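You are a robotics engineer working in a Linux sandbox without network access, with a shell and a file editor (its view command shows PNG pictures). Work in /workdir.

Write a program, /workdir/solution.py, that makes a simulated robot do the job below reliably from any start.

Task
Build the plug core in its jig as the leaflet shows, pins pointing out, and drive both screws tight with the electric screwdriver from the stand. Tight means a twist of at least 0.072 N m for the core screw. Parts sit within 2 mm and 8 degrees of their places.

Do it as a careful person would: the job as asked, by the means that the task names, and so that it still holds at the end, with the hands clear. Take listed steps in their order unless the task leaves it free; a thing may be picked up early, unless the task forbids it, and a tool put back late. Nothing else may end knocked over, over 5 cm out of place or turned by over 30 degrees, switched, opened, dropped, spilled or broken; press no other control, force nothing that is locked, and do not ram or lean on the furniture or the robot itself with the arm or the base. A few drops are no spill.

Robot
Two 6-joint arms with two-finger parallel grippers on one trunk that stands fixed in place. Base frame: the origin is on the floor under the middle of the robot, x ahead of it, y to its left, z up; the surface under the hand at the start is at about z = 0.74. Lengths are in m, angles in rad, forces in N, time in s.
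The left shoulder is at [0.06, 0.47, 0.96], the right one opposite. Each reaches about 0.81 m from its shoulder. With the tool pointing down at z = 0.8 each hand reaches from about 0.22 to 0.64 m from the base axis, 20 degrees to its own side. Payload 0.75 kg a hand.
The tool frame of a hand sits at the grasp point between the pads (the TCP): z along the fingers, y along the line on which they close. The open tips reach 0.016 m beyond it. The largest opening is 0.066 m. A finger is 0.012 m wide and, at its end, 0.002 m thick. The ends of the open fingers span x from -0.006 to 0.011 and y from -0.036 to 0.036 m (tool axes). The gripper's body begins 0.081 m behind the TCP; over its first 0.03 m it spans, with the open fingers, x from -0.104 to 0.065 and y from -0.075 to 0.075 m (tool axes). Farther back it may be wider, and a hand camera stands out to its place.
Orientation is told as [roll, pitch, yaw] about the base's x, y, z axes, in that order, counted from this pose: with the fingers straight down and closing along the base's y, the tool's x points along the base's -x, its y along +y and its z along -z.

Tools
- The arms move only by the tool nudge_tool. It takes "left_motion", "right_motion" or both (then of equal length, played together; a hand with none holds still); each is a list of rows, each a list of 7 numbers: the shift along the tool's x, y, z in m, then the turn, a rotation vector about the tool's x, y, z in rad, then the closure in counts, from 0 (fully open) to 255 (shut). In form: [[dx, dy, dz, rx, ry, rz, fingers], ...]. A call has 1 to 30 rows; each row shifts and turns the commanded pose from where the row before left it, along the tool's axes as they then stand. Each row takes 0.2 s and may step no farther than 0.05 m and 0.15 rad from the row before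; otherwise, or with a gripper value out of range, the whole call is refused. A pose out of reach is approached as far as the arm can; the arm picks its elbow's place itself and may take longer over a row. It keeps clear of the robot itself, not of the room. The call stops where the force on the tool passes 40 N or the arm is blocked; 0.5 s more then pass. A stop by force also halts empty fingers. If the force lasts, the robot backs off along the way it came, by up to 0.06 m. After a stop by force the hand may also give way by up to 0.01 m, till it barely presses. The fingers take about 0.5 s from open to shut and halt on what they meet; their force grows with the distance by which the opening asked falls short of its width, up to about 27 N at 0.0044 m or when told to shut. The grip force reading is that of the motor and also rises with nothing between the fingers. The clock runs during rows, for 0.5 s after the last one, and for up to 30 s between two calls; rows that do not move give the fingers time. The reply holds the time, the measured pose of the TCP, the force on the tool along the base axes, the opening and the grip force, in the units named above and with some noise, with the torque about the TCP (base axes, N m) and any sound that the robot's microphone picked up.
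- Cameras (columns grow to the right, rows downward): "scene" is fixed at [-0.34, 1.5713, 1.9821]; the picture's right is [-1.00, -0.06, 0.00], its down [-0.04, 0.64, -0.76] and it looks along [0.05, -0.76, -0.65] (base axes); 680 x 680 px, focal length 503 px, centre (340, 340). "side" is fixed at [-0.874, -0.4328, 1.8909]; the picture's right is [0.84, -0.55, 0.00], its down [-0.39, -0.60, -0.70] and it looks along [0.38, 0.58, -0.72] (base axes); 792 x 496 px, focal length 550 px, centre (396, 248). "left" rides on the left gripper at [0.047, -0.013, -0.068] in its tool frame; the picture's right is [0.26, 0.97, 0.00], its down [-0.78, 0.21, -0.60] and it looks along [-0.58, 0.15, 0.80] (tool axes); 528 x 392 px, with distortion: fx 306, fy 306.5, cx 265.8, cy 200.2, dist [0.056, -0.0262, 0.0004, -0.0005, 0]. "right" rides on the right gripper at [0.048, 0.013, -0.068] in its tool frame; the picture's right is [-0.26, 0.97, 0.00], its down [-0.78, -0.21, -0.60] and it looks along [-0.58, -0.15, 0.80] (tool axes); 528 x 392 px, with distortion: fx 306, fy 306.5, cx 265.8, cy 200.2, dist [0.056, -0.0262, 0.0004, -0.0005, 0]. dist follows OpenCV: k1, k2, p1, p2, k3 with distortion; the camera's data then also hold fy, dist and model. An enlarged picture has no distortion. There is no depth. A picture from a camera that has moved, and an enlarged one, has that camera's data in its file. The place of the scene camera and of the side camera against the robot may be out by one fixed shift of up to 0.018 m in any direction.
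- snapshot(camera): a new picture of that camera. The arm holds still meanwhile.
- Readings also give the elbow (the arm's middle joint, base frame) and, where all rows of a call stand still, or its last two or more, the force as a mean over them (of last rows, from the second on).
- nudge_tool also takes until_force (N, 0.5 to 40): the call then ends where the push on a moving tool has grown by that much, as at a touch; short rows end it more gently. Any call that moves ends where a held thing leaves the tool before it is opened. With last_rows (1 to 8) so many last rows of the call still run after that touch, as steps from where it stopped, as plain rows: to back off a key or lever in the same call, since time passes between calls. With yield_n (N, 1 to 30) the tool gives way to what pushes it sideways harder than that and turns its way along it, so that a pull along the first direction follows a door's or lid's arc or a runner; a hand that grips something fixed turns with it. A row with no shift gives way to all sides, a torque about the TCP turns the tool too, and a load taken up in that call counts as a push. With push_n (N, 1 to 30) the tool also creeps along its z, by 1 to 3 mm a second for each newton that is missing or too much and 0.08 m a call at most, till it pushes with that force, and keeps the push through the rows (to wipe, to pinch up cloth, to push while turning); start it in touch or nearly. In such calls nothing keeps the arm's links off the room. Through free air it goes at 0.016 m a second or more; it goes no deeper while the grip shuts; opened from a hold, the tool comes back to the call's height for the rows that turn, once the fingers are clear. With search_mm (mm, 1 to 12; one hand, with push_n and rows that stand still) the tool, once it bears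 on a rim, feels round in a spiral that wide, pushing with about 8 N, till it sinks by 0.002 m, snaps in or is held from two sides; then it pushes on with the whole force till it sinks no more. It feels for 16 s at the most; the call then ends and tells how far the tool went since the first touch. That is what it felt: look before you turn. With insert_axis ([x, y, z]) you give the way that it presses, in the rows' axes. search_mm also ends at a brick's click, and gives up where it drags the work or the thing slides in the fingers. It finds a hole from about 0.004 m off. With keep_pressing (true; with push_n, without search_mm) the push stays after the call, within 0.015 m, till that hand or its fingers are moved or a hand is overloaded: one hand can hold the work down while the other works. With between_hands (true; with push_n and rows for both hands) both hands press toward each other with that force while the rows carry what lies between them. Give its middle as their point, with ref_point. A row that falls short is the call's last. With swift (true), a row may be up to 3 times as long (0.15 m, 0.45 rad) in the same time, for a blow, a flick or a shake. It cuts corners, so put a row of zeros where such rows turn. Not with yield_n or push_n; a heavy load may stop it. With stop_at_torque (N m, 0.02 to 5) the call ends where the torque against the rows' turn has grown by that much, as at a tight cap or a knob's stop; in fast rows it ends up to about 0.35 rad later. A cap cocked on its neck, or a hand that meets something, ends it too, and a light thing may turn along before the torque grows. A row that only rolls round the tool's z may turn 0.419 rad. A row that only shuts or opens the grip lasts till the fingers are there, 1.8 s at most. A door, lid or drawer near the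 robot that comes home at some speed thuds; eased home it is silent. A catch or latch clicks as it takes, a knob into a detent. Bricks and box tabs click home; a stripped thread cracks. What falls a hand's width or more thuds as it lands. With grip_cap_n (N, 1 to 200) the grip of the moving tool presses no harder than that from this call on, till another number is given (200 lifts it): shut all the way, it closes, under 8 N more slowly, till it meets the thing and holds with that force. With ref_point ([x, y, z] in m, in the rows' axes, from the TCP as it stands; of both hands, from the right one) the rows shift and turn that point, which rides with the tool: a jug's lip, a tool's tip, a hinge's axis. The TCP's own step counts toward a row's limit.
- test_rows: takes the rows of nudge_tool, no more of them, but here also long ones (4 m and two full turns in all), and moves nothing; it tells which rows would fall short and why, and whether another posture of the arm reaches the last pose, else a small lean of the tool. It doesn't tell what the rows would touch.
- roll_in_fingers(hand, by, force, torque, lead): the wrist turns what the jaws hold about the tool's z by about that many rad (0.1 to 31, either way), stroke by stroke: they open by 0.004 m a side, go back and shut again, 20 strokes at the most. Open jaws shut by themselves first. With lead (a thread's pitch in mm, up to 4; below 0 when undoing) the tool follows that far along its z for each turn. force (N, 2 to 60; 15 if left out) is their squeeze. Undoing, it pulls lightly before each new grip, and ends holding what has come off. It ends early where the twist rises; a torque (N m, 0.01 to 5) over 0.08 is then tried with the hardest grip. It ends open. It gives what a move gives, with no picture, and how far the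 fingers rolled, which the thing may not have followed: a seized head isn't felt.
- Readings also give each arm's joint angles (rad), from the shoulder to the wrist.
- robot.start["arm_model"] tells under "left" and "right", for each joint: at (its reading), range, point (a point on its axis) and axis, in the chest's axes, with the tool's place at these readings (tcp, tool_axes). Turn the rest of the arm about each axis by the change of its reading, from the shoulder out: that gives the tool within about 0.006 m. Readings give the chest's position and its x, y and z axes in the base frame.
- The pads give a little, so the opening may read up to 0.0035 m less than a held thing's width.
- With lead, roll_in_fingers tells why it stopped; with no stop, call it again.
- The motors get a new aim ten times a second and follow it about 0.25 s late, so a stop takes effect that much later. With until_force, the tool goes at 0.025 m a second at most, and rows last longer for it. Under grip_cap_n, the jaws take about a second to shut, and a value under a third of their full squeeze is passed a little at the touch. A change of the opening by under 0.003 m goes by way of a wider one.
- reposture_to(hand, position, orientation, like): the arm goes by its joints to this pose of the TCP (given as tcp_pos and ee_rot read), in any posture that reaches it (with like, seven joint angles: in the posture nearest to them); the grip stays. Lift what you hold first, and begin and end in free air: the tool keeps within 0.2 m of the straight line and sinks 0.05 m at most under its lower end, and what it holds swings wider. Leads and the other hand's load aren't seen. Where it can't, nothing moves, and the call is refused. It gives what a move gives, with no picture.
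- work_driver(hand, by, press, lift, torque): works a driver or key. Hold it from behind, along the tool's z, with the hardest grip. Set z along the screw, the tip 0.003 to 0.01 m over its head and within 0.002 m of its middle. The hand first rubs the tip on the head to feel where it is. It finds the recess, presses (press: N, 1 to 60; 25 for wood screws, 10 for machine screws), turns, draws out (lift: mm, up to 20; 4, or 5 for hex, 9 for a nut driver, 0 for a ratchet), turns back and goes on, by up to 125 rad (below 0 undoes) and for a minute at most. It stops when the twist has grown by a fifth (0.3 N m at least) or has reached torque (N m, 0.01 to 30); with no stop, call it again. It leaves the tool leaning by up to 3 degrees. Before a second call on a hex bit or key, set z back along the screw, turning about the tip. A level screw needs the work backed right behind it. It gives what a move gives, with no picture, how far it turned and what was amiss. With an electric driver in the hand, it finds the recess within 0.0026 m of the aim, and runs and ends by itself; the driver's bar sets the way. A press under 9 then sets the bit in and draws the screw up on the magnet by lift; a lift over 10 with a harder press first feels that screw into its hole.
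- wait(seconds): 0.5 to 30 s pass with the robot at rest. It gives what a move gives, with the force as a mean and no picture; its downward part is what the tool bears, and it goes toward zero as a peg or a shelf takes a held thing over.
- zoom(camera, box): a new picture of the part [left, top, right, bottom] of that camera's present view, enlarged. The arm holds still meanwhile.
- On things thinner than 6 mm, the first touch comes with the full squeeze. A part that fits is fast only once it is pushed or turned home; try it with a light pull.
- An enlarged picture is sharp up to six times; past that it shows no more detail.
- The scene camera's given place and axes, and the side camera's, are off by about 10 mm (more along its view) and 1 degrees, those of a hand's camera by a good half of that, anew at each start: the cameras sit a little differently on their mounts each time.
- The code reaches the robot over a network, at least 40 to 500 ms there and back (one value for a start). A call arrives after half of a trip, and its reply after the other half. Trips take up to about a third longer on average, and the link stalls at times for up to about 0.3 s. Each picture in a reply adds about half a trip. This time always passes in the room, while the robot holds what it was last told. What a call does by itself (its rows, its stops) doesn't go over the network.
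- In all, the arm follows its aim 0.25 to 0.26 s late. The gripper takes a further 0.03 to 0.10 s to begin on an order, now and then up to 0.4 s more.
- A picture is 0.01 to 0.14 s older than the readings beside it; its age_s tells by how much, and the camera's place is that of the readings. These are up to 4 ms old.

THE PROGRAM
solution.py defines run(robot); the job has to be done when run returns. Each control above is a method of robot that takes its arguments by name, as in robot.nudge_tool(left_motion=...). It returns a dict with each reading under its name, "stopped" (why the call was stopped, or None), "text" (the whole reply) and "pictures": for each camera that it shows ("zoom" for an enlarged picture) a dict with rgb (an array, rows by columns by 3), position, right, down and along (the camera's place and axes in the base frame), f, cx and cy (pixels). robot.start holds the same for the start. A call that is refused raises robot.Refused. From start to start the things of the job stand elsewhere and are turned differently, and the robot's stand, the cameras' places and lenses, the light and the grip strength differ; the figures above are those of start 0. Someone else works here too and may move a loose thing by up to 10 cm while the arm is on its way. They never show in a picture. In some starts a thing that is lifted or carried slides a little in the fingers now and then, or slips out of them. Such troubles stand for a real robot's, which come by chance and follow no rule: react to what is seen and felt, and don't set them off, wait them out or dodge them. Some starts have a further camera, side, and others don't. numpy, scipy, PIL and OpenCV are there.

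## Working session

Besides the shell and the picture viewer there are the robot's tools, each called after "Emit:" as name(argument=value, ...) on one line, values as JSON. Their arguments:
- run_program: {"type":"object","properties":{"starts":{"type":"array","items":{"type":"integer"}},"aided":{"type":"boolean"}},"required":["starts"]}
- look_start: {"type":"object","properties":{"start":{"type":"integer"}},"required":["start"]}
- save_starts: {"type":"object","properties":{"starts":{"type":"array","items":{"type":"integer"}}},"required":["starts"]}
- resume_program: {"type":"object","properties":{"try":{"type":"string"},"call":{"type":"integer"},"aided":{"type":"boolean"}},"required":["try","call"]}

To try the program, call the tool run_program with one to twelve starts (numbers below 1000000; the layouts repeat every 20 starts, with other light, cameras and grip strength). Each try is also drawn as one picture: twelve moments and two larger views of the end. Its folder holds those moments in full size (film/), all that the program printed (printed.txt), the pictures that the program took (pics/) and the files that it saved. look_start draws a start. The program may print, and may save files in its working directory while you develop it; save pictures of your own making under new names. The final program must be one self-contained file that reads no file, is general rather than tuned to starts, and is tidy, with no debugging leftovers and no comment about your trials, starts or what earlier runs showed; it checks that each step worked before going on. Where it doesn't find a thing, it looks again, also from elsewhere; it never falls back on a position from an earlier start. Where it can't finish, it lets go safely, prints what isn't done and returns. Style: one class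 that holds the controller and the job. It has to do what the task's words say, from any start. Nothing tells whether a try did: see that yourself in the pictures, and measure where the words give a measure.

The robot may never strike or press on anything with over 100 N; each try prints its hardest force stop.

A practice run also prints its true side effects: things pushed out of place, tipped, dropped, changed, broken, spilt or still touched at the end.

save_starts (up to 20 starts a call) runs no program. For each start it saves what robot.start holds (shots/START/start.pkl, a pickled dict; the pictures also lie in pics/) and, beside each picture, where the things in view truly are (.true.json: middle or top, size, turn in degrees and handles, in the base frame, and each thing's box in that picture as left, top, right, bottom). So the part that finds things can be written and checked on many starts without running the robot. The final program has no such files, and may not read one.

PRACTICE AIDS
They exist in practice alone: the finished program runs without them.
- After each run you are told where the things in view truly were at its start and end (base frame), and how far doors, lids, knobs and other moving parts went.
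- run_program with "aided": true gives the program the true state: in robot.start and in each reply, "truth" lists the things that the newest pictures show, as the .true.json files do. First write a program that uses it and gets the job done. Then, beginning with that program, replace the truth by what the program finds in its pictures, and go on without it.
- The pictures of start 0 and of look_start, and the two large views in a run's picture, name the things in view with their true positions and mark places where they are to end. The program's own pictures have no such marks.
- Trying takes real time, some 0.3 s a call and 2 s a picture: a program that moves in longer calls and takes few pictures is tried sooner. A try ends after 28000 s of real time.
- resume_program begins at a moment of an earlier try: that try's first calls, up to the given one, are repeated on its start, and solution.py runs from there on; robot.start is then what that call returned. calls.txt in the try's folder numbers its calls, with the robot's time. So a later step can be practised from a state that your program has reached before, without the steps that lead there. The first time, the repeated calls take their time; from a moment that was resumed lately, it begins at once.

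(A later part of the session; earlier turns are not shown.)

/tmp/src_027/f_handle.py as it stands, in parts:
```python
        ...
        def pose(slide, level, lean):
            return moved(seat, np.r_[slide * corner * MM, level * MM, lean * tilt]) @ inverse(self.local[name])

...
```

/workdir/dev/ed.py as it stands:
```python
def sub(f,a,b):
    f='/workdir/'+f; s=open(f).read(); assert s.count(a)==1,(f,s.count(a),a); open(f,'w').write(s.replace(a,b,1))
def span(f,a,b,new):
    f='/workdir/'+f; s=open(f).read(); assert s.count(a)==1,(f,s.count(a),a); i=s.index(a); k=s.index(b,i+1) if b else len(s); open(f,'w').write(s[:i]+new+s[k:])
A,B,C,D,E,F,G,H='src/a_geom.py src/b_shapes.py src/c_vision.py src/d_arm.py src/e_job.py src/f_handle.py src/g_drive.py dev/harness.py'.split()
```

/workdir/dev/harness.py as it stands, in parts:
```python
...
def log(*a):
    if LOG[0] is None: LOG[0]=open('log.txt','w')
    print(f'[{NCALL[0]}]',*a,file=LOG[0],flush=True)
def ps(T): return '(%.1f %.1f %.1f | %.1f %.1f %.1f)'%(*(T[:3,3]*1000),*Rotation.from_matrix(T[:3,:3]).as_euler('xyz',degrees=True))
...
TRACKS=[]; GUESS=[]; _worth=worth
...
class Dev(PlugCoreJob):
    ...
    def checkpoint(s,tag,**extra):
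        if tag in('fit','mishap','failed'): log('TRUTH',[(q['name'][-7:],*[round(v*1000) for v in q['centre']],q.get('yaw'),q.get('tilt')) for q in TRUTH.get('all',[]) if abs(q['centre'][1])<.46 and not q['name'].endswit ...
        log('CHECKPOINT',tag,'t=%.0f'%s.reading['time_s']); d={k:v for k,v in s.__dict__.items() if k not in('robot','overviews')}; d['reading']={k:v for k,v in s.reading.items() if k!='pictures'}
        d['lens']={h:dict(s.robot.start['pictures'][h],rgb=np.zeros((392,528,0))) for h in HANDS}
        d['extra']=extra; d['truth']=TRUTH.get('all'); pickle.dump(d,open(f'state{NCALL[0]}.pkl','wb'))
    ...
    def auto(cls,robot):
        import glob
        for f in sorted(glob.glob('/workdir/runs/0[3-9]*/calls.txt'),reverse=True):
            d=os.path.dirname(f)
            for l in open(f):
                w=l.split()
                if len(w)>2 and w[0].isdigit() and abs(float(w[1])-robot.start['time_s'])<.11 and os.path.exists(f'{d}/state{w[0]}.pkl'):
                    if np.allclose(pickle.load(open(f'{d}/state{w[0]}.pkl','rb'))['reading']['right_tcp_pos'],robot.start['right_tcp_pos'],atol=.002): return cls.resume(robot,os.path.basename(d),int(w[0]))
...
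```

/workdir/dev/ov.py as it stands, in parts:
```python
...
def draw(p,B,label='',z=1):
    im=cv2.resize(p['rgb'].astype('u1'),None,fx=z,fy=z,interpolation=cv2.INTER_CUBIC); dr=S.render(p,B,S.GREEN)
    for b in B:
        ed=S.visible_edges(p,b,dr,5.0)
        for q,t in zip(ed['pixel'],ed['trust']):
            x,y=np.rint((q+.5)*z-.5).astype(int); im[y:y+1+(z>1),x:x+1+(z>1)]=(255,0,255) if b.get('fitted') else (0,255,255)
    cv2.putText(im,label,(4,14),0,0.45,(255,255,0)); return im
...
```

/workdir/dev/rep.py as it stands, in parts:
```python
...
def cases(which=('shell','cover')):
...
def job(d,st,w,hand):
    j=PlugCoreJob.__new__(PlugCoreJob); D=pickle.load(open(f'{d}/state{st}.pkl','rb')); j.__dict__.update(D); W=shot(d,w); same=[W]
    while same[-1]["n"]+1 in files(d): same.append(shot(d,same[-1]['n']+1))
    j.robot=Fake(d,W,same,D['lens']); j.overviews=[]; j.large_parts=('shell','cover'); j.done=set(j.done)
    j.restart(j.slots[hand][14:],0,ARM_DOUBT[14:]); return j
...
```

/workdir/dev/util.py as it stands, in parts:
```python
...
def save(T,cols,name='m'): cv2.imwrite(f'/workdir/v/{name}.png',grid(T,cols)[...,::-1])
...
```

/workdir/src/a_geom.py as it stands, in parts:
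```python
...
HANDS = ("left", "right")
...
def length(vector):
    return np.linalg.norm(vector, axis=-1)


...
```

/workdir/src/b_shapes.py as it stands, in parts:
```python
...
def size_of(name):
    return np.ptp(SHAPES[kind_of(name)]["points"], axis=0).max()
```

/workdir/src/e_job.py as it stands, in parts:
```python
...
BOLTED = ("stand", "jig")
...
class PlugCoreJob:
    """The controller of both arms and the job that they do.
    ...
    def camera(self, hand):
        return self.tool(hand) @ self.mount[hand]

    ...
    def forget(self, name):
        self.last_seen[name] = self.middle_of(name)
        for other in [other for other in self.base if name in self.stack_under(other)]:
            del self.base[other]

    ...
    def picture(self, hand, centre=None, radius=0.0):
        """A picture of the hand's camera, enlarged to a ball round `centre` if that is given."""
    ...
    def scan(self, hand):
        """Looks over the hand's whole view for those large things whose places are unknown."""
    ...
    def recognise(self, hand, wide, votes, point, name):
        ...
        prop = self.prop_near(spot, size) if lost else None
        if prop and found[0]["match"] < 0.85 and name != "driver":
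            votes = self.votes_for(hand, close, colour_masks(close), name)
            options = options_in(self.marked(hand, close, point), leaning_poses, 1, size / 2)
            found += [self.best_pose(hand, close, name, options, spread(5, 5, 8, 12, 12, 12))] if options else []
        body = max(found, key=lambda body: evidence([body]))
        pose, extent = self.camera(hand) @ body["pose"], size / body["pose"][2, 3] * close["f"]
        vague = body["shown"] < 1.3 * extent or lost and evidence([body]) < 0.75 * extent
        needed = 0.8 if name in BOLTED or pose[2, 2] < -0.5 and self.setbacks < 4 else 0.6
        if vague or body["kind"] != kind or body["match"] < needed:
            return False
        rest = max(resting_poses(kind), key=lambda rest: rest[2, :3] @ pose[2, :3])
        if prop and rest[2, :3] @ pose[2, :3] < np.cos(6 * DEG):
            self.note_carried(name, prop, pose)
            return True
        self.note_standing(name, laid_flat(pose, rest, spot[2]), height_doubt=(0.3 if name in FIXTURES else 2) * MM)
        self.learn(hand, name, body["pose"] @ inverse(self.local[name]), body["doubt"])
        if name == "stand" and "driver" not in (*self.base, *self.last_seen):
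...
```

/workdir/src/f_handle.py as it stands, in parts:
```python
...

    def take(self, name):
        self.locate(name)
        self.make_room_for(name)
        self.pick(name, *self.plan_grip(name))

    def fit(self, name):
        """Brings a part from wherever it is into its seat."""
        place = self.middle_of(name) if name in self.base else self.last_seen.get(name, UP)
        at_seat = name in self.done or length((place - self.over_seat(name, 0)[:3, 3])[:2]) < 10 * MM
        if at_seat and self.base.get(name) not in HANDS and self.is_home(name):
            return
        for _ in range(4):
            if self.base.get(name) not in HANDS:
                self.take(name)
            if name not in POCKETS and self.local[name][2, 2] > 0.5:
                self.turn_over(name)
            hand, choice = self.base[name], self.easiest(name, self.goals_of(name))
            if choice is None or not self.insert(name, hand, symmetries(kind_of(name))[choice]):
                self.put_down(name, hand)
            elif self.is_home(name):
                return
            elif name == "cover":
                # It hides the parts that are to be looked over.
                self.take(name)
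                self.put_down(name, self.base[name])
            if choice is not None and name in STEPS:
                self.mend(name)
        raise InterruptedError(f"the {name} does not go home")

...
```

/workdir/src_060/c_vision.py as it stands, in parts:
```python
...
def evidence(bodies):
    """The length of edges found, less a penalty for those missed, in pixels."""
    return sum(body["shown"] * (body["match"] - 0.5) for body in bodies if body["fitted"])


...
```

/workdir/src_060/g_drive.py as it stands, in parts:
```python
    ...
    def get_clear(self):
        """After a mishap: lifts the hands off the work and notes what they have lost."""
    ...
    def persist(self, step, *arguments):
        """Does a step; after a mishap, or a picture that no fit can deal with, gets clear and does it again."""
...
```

View /workdir/v/m.png

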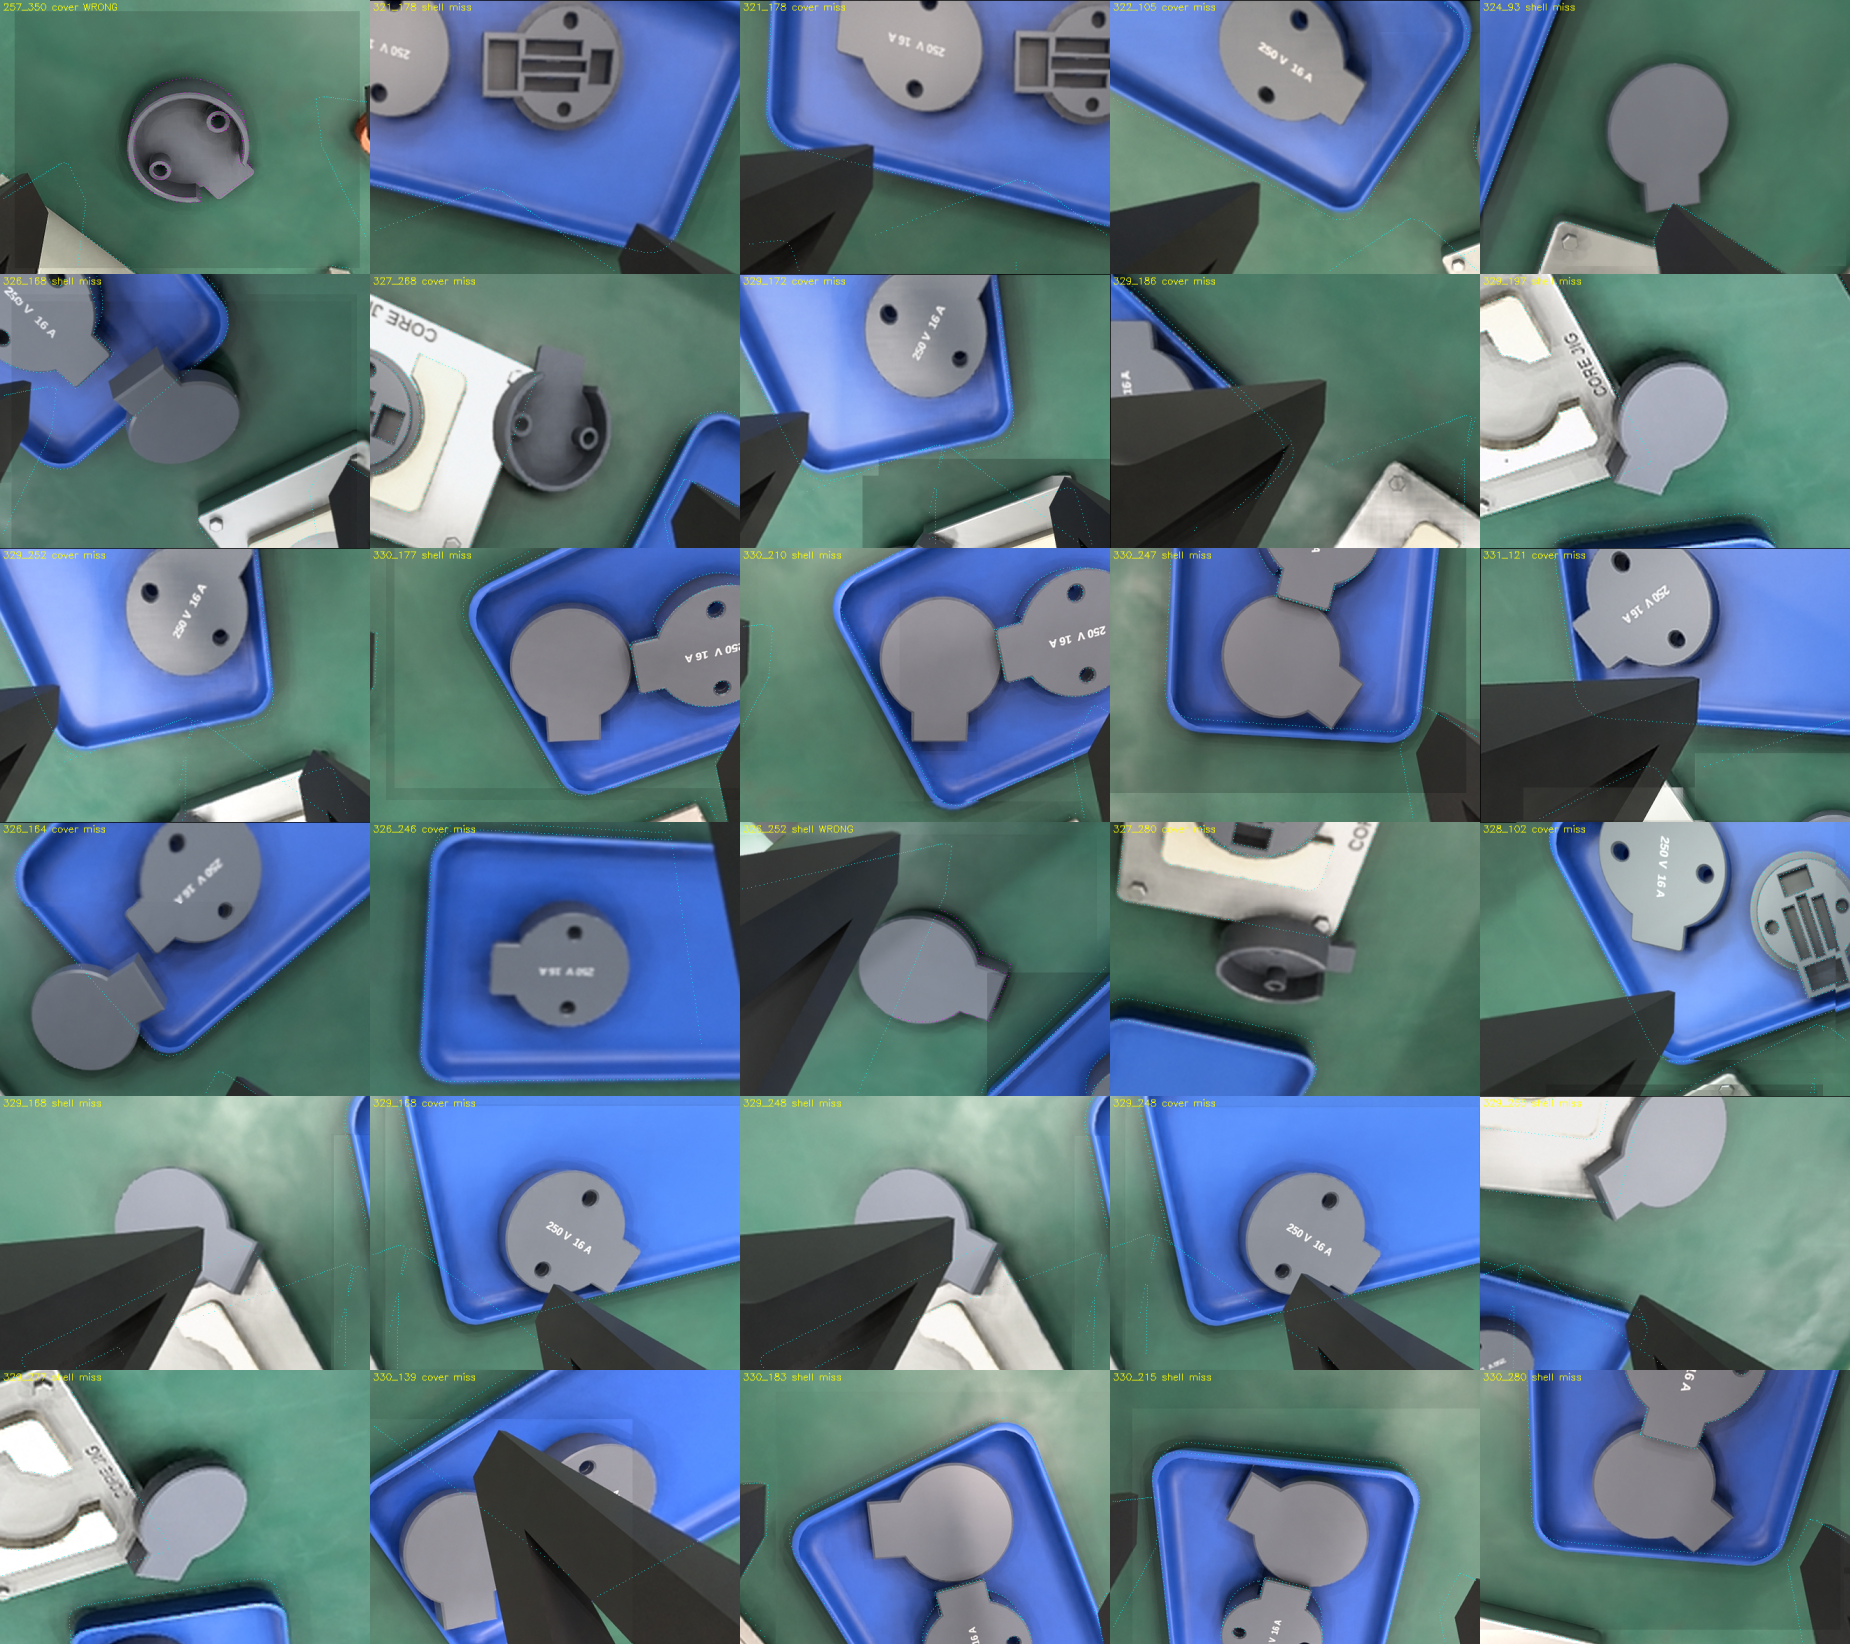

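```bash
cd /workdir; cat > /tmp/r2.py <<'E'
import sys; sys.path[:0]=['/workdir','/workdir/dev']
from rep import *
want=sys.argv[1:]; T=[]
_bp=PlugCoreJob.best_pose
def bp(s,hand,picture,name,options,doubt):
    TRACKS.clear(); b=_bp(s,hand,picture,name,options,doubt)
    if name=='shell':
        P=s.camera(hand)@b['pose']; ext=size_of(name)/b['pose'][2,3]*picture['f']
        print('   ',b['kind'],'m %.2f shown/ext %.2f ev/ext %.2f'%(b['match'],b['shown']/ext,evidence([b])/ext),ps(P),[(t[3][0][-1]['kind'][0],round(t[3][0][-1]['match'],2)) for t in TRACKS])
        if length(P[:2,3]-C[:2])<.025: T.append(cv2.resize(draw(picture,[b],'%s %.2f'%(b['kind'],b['match'])),None,fx=.9,fy=.9,interpolation=cv2.INTER_AREA))
    return b
PlugCoreJob.best_pose=bp
for d,st,w,hand,held in cases():
    if f"{d.split('start')[1]}_{w}" not in want: continue
    j=job(d,st,w,hand); j.reading[hand+'_width']=.066
    for n in ('shell','cover'):
        if n in j.base: j.forget(n)
    q=next(q for q in j.truth if q['name']=='core shell'); C=np.array(q['centre'])
    print(d[-3:],w,q['centre'],q.get('tilt'),q['yaw'],'setbacks',j.setbacks); j.scan(hand); print('  found','shell' in j.base)
save(T[:12],4)
E
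python /tmp/r2.py 330_177 330_183 330_215 324_93 326_164 329_277 329_197
```

```text
324 93 [0.406, 0.048, 0.746] 180 -62.0 setbacks 0
    cover m 0.87 shown/ext 3.26 ev/ext 1.20 (284.1 0.8 742.6 | 1.8 1.9 -93.4) [('c', np.float64(0.47)), ('c', np.float64(0.87)), ('c', np.float64(0.87)), ('s', np.float64(0.66))]
    shell m 0.73 shown/ext 3.92 ev/ext 0.91 (401.8 51.2 753.7 | 179.7 1.1 -61.8) [('s', np.float64(0.73)), ('s', np.float64(0.72)), ('c', np.float64(0.68)), ('c', np.float64(0.7))]
    cover m 0.88 shown/ext 2.92 ev/ext 1.12 (283.8 0.5 742.4 | -0.3 -0.3 -93.8) [('c', np.float64(0.57)), ('c', np.float64(0.88)), ('c', np.float64(0.88)), ('c', np.float64(0.54))]
  found False
326 164 [0.401, 0.111, 0.757] 155 90.0 setbacks 1
    shell m 0.67 shown/ext 3.78 ev/ext 0.62 (396.1 108.2 757.9 | 180.0 -15.2 88.0) [('s', np.float64(0.66)), ('s', np.float64(0.63)), ('s', np.float64(0.67)), ('c', np.float64(0.56))]
    shell m 0.72 shown/ext 3.85 ev/ext 0.83 (396.6 106.6 759.7 | -176.8 -24.5 92.2) [('s', np.float64(0.66)), ('s', np.float64(0.65)), ('s', np.float64(0.72)), ('s', np.float64(0.67))]
  found False
329 197 [0.411, 0.079, 0.754] 161 39.0 setbacks 0
  found False
329 277 [0.411, 0.079, 0.754] 161 39.0 setbacks 0
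    shell m 0.60 shown/ext 2.67 ev/ext 0.27 (479.8 207.1 755.9 | -179.4 -0.4 37.9) [('c', np.float64(0.38)), ('s', np.float64(0.35)), ('s', np.float64(0.6)), ('c', np.float64(0.49))]
    cover m 0.74 shown/ext 3.40 ev/ext 0.82 (479.7 206.4 740.4 | 0.5 -0.7 35.6) [('c', np.float64(0.74)), ('s', np.float64(0.4)), ('s', np.float64(0.32)), ('c', np.float64(0.73))]
    shell m 0.42 shown/ext 3.75 ev/ext -0.29 (447.2 4.5 779.2 | -176.6 -3.9 28.4) [('s', np.float64(0.42)), ('s', np.float64(0.42)), ('s', np.float64(0.38)), ('s', np.float64(0.41))]
    cover m 0.44 shown/ext 4.06 ev/ext -0.24 (457.5 13.3 762.2 | -25.6 0.8 154.7) [('s', np.float64(0.4)), ('s', np.float64(0.39)), ('c', np.float64(0.41)), ('c', np.float64(0.44))]
    shell m 0.34 shown/ext 1.41 ev/ext -0.22 (457.5 45.0 754.3 | -177.1 -0.9 -61.3) [('s', np.float64(0.36)), ('s', np.float64(0.29)), ('s', np.float64(0.32)), ('s', np.float64(0.34))]
    shell m 0.75 shown/ext 3.38 ev/ext 0.85 (408.0 73.8 759.5 | 169.7 -15.4 39.0) [('s', np.float64(0.75)), ('s', np.float64(0.62)), ('s', np.float64(0.7)), ('s', np.float64(0.46))]
  found False
330 177 [0.507, 0.251, 0.75] 180 -9.0 setbacks 1
    shell m 0.77 shown/ext 3.58 ev/ext 0.98 (497.6 259.6 756.8 | 179.4 1.3 -8.3) [('s', np.float64(0.77)), ('s', np.float64(0.77)), ('s', np.float64(0.77)), ('s', np.float64(0.64))]
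    shell m 0.77 shown/ext 3.43 ev/ext 0.91 (497.6 259.6 756.8 | 179.3 1.3 -8.3) [('s', np.float64(0.76)), ('s', np.float64(0.76)), ('s', np.float64(0.76)), ('s', np.float64(0.77))]
    cover m 0.80 shown/ext 4.46 ev/ext 1.35 (499.5 317.9 743.0 | 0.3 0.2 -86.0) [('c', np.float64(0.79)), ('c', np.float64(0.8)), ('c', np.float64(0.8)), ('s', np.float64(0.67))]
    cover m 0.80 shown/ext 4.45 ev/ext 1.33 (499.4 317.8 743.1 | 0.2 0.3 -86.0) [('c', np.float64(0.8)), ('s', np.float64(0.57)), ('c', np.float64(0.8)), ('s', np.float64(0.68))]
  found False
330 183 [0.507, 0.251, 0.75] 180 -9.0 setbacks 1
    shell m 0.78 shown/ext 3.17 ev/ext 0.89 (496.8 259.5 758.2 | -176.7 0.7 -7.8) [('s', np.float64(0.78)), ('s', np.float64(0.76)), ('c', np.float64(0.61)), ('c', np.float64(0.62))]
    shell m 0.77 shown/ext 3.26 ev/ext 0.86 (496.9 259.4 759.4 | 179.4 0.5 -8.3) [('s', np.float64(0.75)), ('s', np.float64(0.69)), ('s', np.float64(0.77)), ('s', np.float64(0.71))]
    cover m 0.90 shown/ext 4.35 ev/ext 1.74 (497.9 317.6 747.7 | 0.3 0.4 -86.3) [('c', np.float64(0.89)), ('c', np.float64(0.89)), ('c', np.float64(0.9)), ('c', np.float64(0.89))]
  found False
330 215 [0.508, 0.249, 0.75] 180 -14.0 setbacks 2
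    shell m 0.75 shown/ext 3.69 ev/ext 0.92 (497.5 258.1 755.4 | -179.7 2.0 -12.0) [('s', np.float64(0.75)), ('s', np.float64(0.76)), ('s', np.float64(0.74)), ('c', np.float64(0.58))]
    shell m 0.77 shown/ext 3.20 ev/ext 0.88 (498.2 256.9 758.6 | 179.7 -2.0 -14.3) [('s', np.float64(0.76)), ('s', np.float64(0.77)), ('s', np.float64(0.77)), ('s', np.float64(0.7))]
    cover m 0.90 shown/ext 4.31 ev/ext 1.75 (498.2 314.7 744.1 | -0.4 0.9 -86.8) [('c', np.float64(0.9)), ('s', np.float64(0.63)), ('c', np.float64(0.41)), ('s', np.float64(0.65))]
    cover m 0.58 shown/ext 4.10 ev/ext 0.33 (499.7 254.4 747.0 | -2.6 -1.2 -13.4) [('c', np.float64(0.58)), ('c', np.float64(0.55)), ('c', np.float64(0.48)), ('s', 0.0)]
    shell m 0.72 shown/ext 3.17 ev/ext 0.71 (497.6 258.0 755.8 | -179.6 1.5 -12.3) [('s', np.float64(0.72)), ('s', np.float64(0.68)), ('s', np.float64(0.68))]
  found False
```

View /workdir/v/m.png

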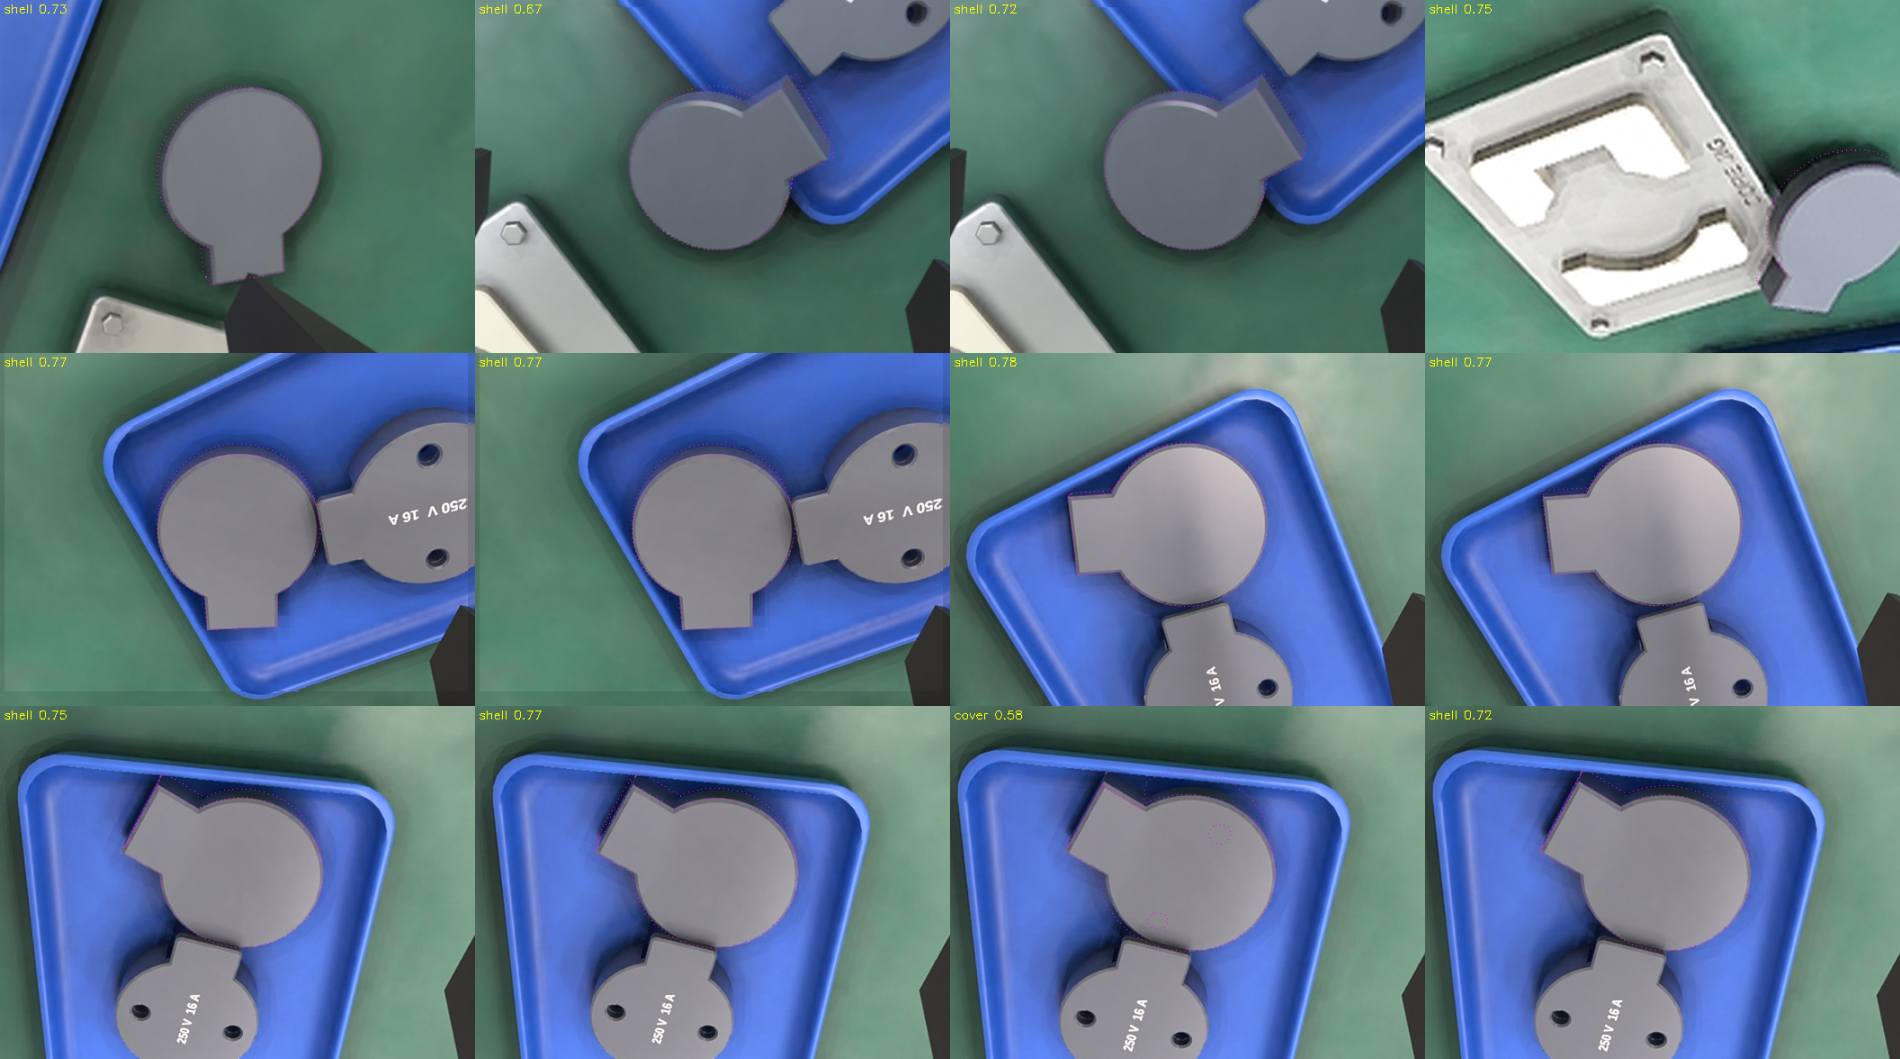

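```bash
cd /workdir/dev; python - <<'E'
from ed import *
sub(E,'''        needed = 0.8 if name in BOLTED or pose[2, 2] < -0.5 and self.setbacks < 4 else 0.6
''','''        needed = 0.8 if name in BOLTED else 0.75 if pose[2, 2] < -0.5 and self.setbacks < 4 else 0.6
''')
E
cat drop2.py; cat > x.py <<'E'
def run(robot):
    s=Dev.auto(robot); s.limit=time.time()-T0+700
    try:
        if s.base.get('shell') not in HANDS: s.get_clear()
        s.persist(s.fit,'shell'); print('shell fitted')
    except Exception: log('FAILED',traceback.format_exc()); print(traceback.format_exc()[-100:]); s.checkpoint('failed')
E
cd ..; ./mk x
```

```text
class Dropper(Dev):
    """dev only: shell and cover each fall once, tilted, on their way"""
    dropped=None; limit=1300
    def insert(s,name,hand,symmetry):
        if s.dropped is None: s.rng=np.random.default_rng(int(abs(s.estimate).sum()*1e6)%99991); s.dropped=set()
        if name not in s.dropped:
            k=s.rng.uniform(0.1,1.0); to=s.over_seat(name,0)[:3,3]+np.r_[s.rng.normal(0,.02,2),0]; h=s.rng.uniform(.015,.05); a=s.rng.uniform(-.7,.7)
            for f in (1,.7,.4,0):
                g=moved(shifted(s.tool(hand),max(f,.5)*k*(to-s.middle_of(name))*(1,1,0)+UP*h),np.r_[0,0,0,0,a*f,0])
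                if np.isfinite(s.reach_costs(hand,g[None],s.opening(hand),s.obstacles())[0]): break
            s.dropped.add(name); s.travel(hand,g); log('DROP',name,s.middle_of(name)*1000,a*f); s.set_fingers(hand,OPEN); s.set_fingers(hand,0); raise InterruptedError('dropped '+name)
        return super().insert(name,hand,symmetry)
    def mend(s,name):
        if name=='cover': s.persist(s.fit,'shell')
    def work(s):
        try:
            s.persist(s.survey)
            for name in (*FIXTURES, *s.large_parts): s.persist(s.find, name)
            for name in POCKETS: s.persist(s.locate,name)
            s.persist(s.fit,'shell'); s.persist(s.fit,'cover')
        except Exception: log('FAILED',traceback.format_exc()); print(traceback.format_exc()[-100:]); s.checkpoint('failed')
        print(s.done)
def run(robot):
    Dropper(Counted(robot)).work()
```

Emit:
resume_program(try="063_start324", call=148, aided=true)

```text
start 324: the program ran to its end; ended at 311 s after 1 calls; force stops 0; side effects: hc shell is still touched; picture: runs/064_start324/film.png
truly, at the start (base frame, m): core shell middle [0.292, 0.093, 0.75], turned -93.0 degrees; core cover middle [0.286, -0.002, 0.752], turned -93.0 degrees; contact fork middle [0.393, -0.173, 0.752], turned -81.0 degrees; contact fork middle [0.401, -0.225, 0.752], turned -81.0 degrees; divider middle [0.41, -0.278, 0.752], turned -81.0 degrees; prong carrier middle [0.356, -0.219, 0.752], turned -81.0 degrees; core screw middle [0.363, -0.263, 0.755], turned -81.0 degrees; core screw middle [0.368, -0.295, 0.755], turned -81.0 degrees; shell tray middle [0.289, 0.046, 0.747], turned -93.0 degrees; electric cross screwdriver middle [0.489, -0.28, 0.899], turned -90.0 degrees; way bar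 (green end pushed in: it drives in; red: o middle [0.484, -0.28, 0.848], slid to 0.005 (shut -0.005, open 0.005); core parts holder middle [0.38, -0.228, 0.745], turned -81.0 degrees; electric cross screwdriver shaft middle [0.49, -0.28, 0.795], turned to 0.0 degrees (shut 0.0, open 360.0); core leaflet middle [0.65, 0.12, 0.873], turned -106.0 degrees
truly, at the end (base frame, m): core shell middle [0.328, 0.014, 1.089], turned 1.0 degrees; core cover middle [0.286, -0.002, 0.752], turned -93.0 degrees; contact fork middle [0.393, -0.173, 0.752], turned -81.0 degrees; contact fork middle [0.401, -0.225, 0.752], turned -81.0 degrees; prong carrier middle [0.356, -0.219, 0.752], turned -81.0 degrees; rocker switch middle [0.325, 0.465, 0.765], turned -90.0 degrees; surge module middle [0.325, 0.523, 0.754], turned -90.0 degrees; safety shutter middle [0.39, 0.523, 0.75], turned -90.0 degrees; cord inlet middle [0.325, 0.408, 0.755], turned -90.0 degrees; safety shutter middle [0.39, 0.465, 0.75], turned -90.0 degrees; strip parts tray middle [0.395, 0.465, 0.747], turned -90.0 degrees; socket face middle [0.459, 0.523, 0.75], turned -90.0 degrees; safety shutter middle [0.39, 0.407, 0.75], turned -90.0 degrees; socket face middle [0.459, 0.465, 0.75], turned -90.0 degrees; shell tray middle [0.289, 0.046, 0.747], turned -93.0 degrees; socket face middle [0.459, 0.407, 0.75], turned -90.0 degrees
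truly, parts that move: way bar (green end pushed in: it drives in; red: o slides from -5 (shut) to 5 (open) mm: 5 at the start, 5 to 5 on the way, 5 at the end; electric cross screwdriver shaft turns from 0 (shut) to 360 (open) degrees: 0 at the start, 0 to 0 on the way, 0 at the end
ame not in (*self.base, *self.last_seen):
       ^^^^^^^^^^^^^^^
TypeError: unhashable type: 'dict'
```

Emit:
resume_program(try="063_start329", call=163, aided=true)

```text
start 329: the program ran to its end; ended at 412 s after 1 calls; force stops 0; side effects: none; picture: runs/065_start329/film.png
truly, at the start (base frame, m): core shell middle [0.484, 0.32, 0.75], turned -81.0 degrees; core cover middle [0.478, 0.201, 0.752], turned 36.0 degrees; contact fork middle [0.467, -0.114, 0.752], turned -104.0 degrees; contact fork middle [0.455, -0.165, 0.752], turned -104.0 degrees; divider middle [0.442, -0.217, 0.752], turned -104.0 degrees; thermal cutout middle [0.341, 0.152, 0.748], turned 40.0 degrees; prong carrier middle [0.415, -0.141, 0.752], turned -104.0 degrees; core screw middle [0.404, -0.185, 0.755], turned -104.0 degrees; core screw middle [0.396, -0.216, 0.755], turned -104.0 degrees; electric cross screwdriver middle [0.539, -0.18, 0.899], turned -90.0 degrees; way bar (green end pushed in: it drives in; red: o middle [0.534, -0.18, 0.848], slid to 0.005 (shut -0.005, open 0.005); core parts holder middle [0.433, -0.159, 0.745], turned -104.0 degrees; shell tray middle [0.463, 0.254, 0.747], turned -101.0 degrees
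truly, at the end (base frame, m): core shell middle [0.411, 0.079, 0.754], turned 39.0 degrees; core cover middle [0.478, 0.201, 0.752], turned 36.0 degrees; contact fork middle [0.467, -0.114, 0.752], turned -104.0 degrees; contact fork middle [0.455, -0.165, 0.752], turned -104.0 degrees; thermal cutout middle [0.306, 0.065, 0.748], turned 21.0 degrees; prong carrier middle [0.415, -0.141, 0.752], turned -104.0 degrees; core parts holder middle [0.433, -0.159, 0.745], turned -104.0 degrees; shell tray middle [0.463, 0.254, 0.747], turned -101.0 degrees; electric cross screwdriver middle [0.539, -0.18, 0.899], turned -90.0 degrees; core leaflet middle [0.77, 0.129, 0.873], turned -93.0 degrees
truly, parts that move: way bar (green end pushed in: it drives in; red: o slides from -5 (shut) to 5 (open) mm: 5 at the start, 5 to 5 on the way, 5 at the end
ame not in (*self.base, *self.last_seen):
       ^^^^^^^^^^^^^^^
TypeError: unhashable type: 'dict'
```

```bash
cd /workdir; sed -i 's/def take(self, name)/def pick_up(self, name)/; s/self\.take(name)/self.pick_up(name)/' src/f_handle.py; cat src/*.py | grep -E "^(    )?def " | sed 's/(.*//' | sort | uniq -d; grep -n "pick_up\|self.take(" src/*.py; ./mk x
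```

```text
src/e_job.py:70:        self.take(robot.start)
src/e_job.py:183:                self.take(self.robot.reposture_to(hand=hand, position=pose[:3, 3].tolist(), orientation=angles.tolist(),
src/e_job.py:201:            self.take(self.robot.nudge_tool(**{hand + "_motion": rows[first:first + 30]}))
src/f_handle.py:536:    def pick_up(self, name):
src/f_handle.py:549:                self.pick_up(name)
src/f_handle.py:559:                self.pick_up(name)
```

Emit:
resume_program(try="063_start324", call=148, aided=true)

```text
start 324: the program ran to its end; ended at 403 s after 75 calls; force stops 0; side effects: none; picture: runs/066_start324/film.png
truly, at the start (base frame, m): core shell middle [0.292, 0.093, 0.75], turned -93.0 degrees; core cover middle [0.286, -0.002, 0.752], turned -93.0 degrees; contact fork middle [0.393, -0.173, 0.752], turned -81.0 degrees; contact fork middle [0.401, -0.225, 0.752], turned -81.0 degrees; divider middle [0.41, -0.278, 0.752], turned -81.0 degrees; prong carrier middle [0.356, -0.219, 0.752], turned -81.0 degrees; core screw middle [0.363, -0.263, 0.755], turned -81.0 degrees; core screw middle [0.368, -0.295, 0.755], turned -81.0 degrees; shell tray middle [0.289, 0.046, 0.747], turned -93.0 degrees; electric cross screwdriver middle [0.489, -0.28, 0.899], turned -90.0 degrees; way bar (green end pushed in: it drives in; red: o middle [0.484, -0.28, 0.848], slid to 0.005 (shut -0.005, open 0.005); core parts holder middle [0.38, -0.228, 0.745], turned -81.0 degrees; electric cross screwdriver shaft middle [0.49, -0.28, 0.795], turned to 0.0 degrees (shut 0.0, open 360.0); core leaflet middle [0.65, 0.12, 0.873], turned -106.0 degrees
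truly, at the end (base frame, m): core shell middle [0.42, -0.065, 0.758], turned -90.0 degrees; core cover middle [0.286, -0.002, 0.752], turned -93.0 degrees; contact fork middle [0.393, -0.173, 0.752], turned -81.0 degrees; contact fork middle [0.401, -0.225, 0.752], turned -81.0 degrees; prong carrier middle [0.356, -0.219, 0.752], turned -81.0 degrees; core parts holder middle [0.38, -0.228, 0.745], turned -81.0 degrees; shell tray middle [0.289, 0.046, 0.747], turned -93.0 degrees; electric cross screwdriver middle [0.489, -0.28, 0.899], turned -90.0 degrees; core leaflet middle [0.65, 0.12, 0.873], turned -106.0 degrees; rocker switch middle [0.325, 0.465, 0.765], turned -90.0 degrees; surge module middle [0.325, 0.523, 0.754], turned -90.0 degrees; safety shutter middle [0.39, 0.523, 0.75], turned -90.0 degrees; cord inlet middle [0.325, 0.408, 0.755], turned -90.0 degrees; safety shutter middle [0.39, 0.465, 0.75], turned -90.0 degrees; strip parts tray middle [0.395, 0.465, 0.747], turned -90.0 degrees; socket face middle [0.459, 0.523, 0.75], turned -90.0 degrees
truly, parts that move: way bar (green end pushed in: it drives in; red: o slides from -5 (shut) to 5 (open) mm: 5 at the start, 5 to 5 on the way, 5 at the end; electric cross screwdriver shaft turns from 0 (shut) to 360 (open) degrees: 0 at the start, 0 to 0 on the way, 0 at the end
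shell fitted
```

Emit:
resume_program(try="063_start329", call=163, aided=true)

```text
start 329: the program ran to its end; ended at 742 s after 185 calls; force stops 0; side effects: none; picture: runs/067_start329/film.png
truly, at the start (base frame, m): core shell middle [0.484, 0.32, 0.75], turned -81.0 degrees; core cover middle [0.478, 0.201, 0.752], turned 36.0 degrees; contact fork middle [0.467, -0.114, 0.752], turned -104.0 degrees; contact fork middle [0.455, -0.165, 0.752], turned -104.0 degrees; divider middle [0.442, -0.217, 0.752], turned -104.0 degrees; thermal cutout middle [0.341, 0.152, 0.748], turned 40.0 degrees; prong carrier middle [0.415, -0.141, 0.752], turned -104.0 degrees; core screw middle [0.404, -0.185, 0.755], turned -104.0 degrees; core screw middle [0.396, -0.216, 0.755], turned -104.0 degrees; electric cross screwdriver middle [0.539, -0.18, 0.899], turned -90.0 degrees; way bar (green end pushed in: it drives in; red: o middle [0.534, -0.18, 0.848], slid to 0.005 (shut -0.005, open 0.005); core parts holder middle [0.433, -0.159, 0.745], turned -104.0 degrees; shell tray middle [0.463, 0.254, 0.747], turned -101.0 degrees
truly, at the end (base frame, m): core shell middle [0.47, 0.035, 0.758], turned -90.0 degrees; core cover middle [0.478, 0.201, 0.752], turned 36.0 degrees; prong carrier middle [0.415, -0.141, 0.752], turned -104.0 degrees; shell tray middle [0.463, 0.254, 0.747], turned -101.0 degrees; core parts holder middle [0.433, -0.159, 0.745], turned -104.0 degrees; electric cross screwdriver middle [0.539, -0.18, 0.899], turned -90.0 degrees; core leaflet middle [0.77, 0.129, 0.873], turned -93.0 degrees
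truly, parts that move: way bar (green end pushed in: it drives in; red: o slides from -5 (shut) to 5 (open) mm: 5 at the start, 5 to 5 on the way, 5 at the end
shell fitted
```

```bash
cd /workdir; ./mk; awk 'length>120' solution.py; grep -n "pickle\|open(\|truth" solution.py; rm -rf src_068; cp -r src src_068; cp solution.py solution_068.py; tail -3 solution.py
```

```text
def run(robot):
    PlugCoreJob(robot).run()
```

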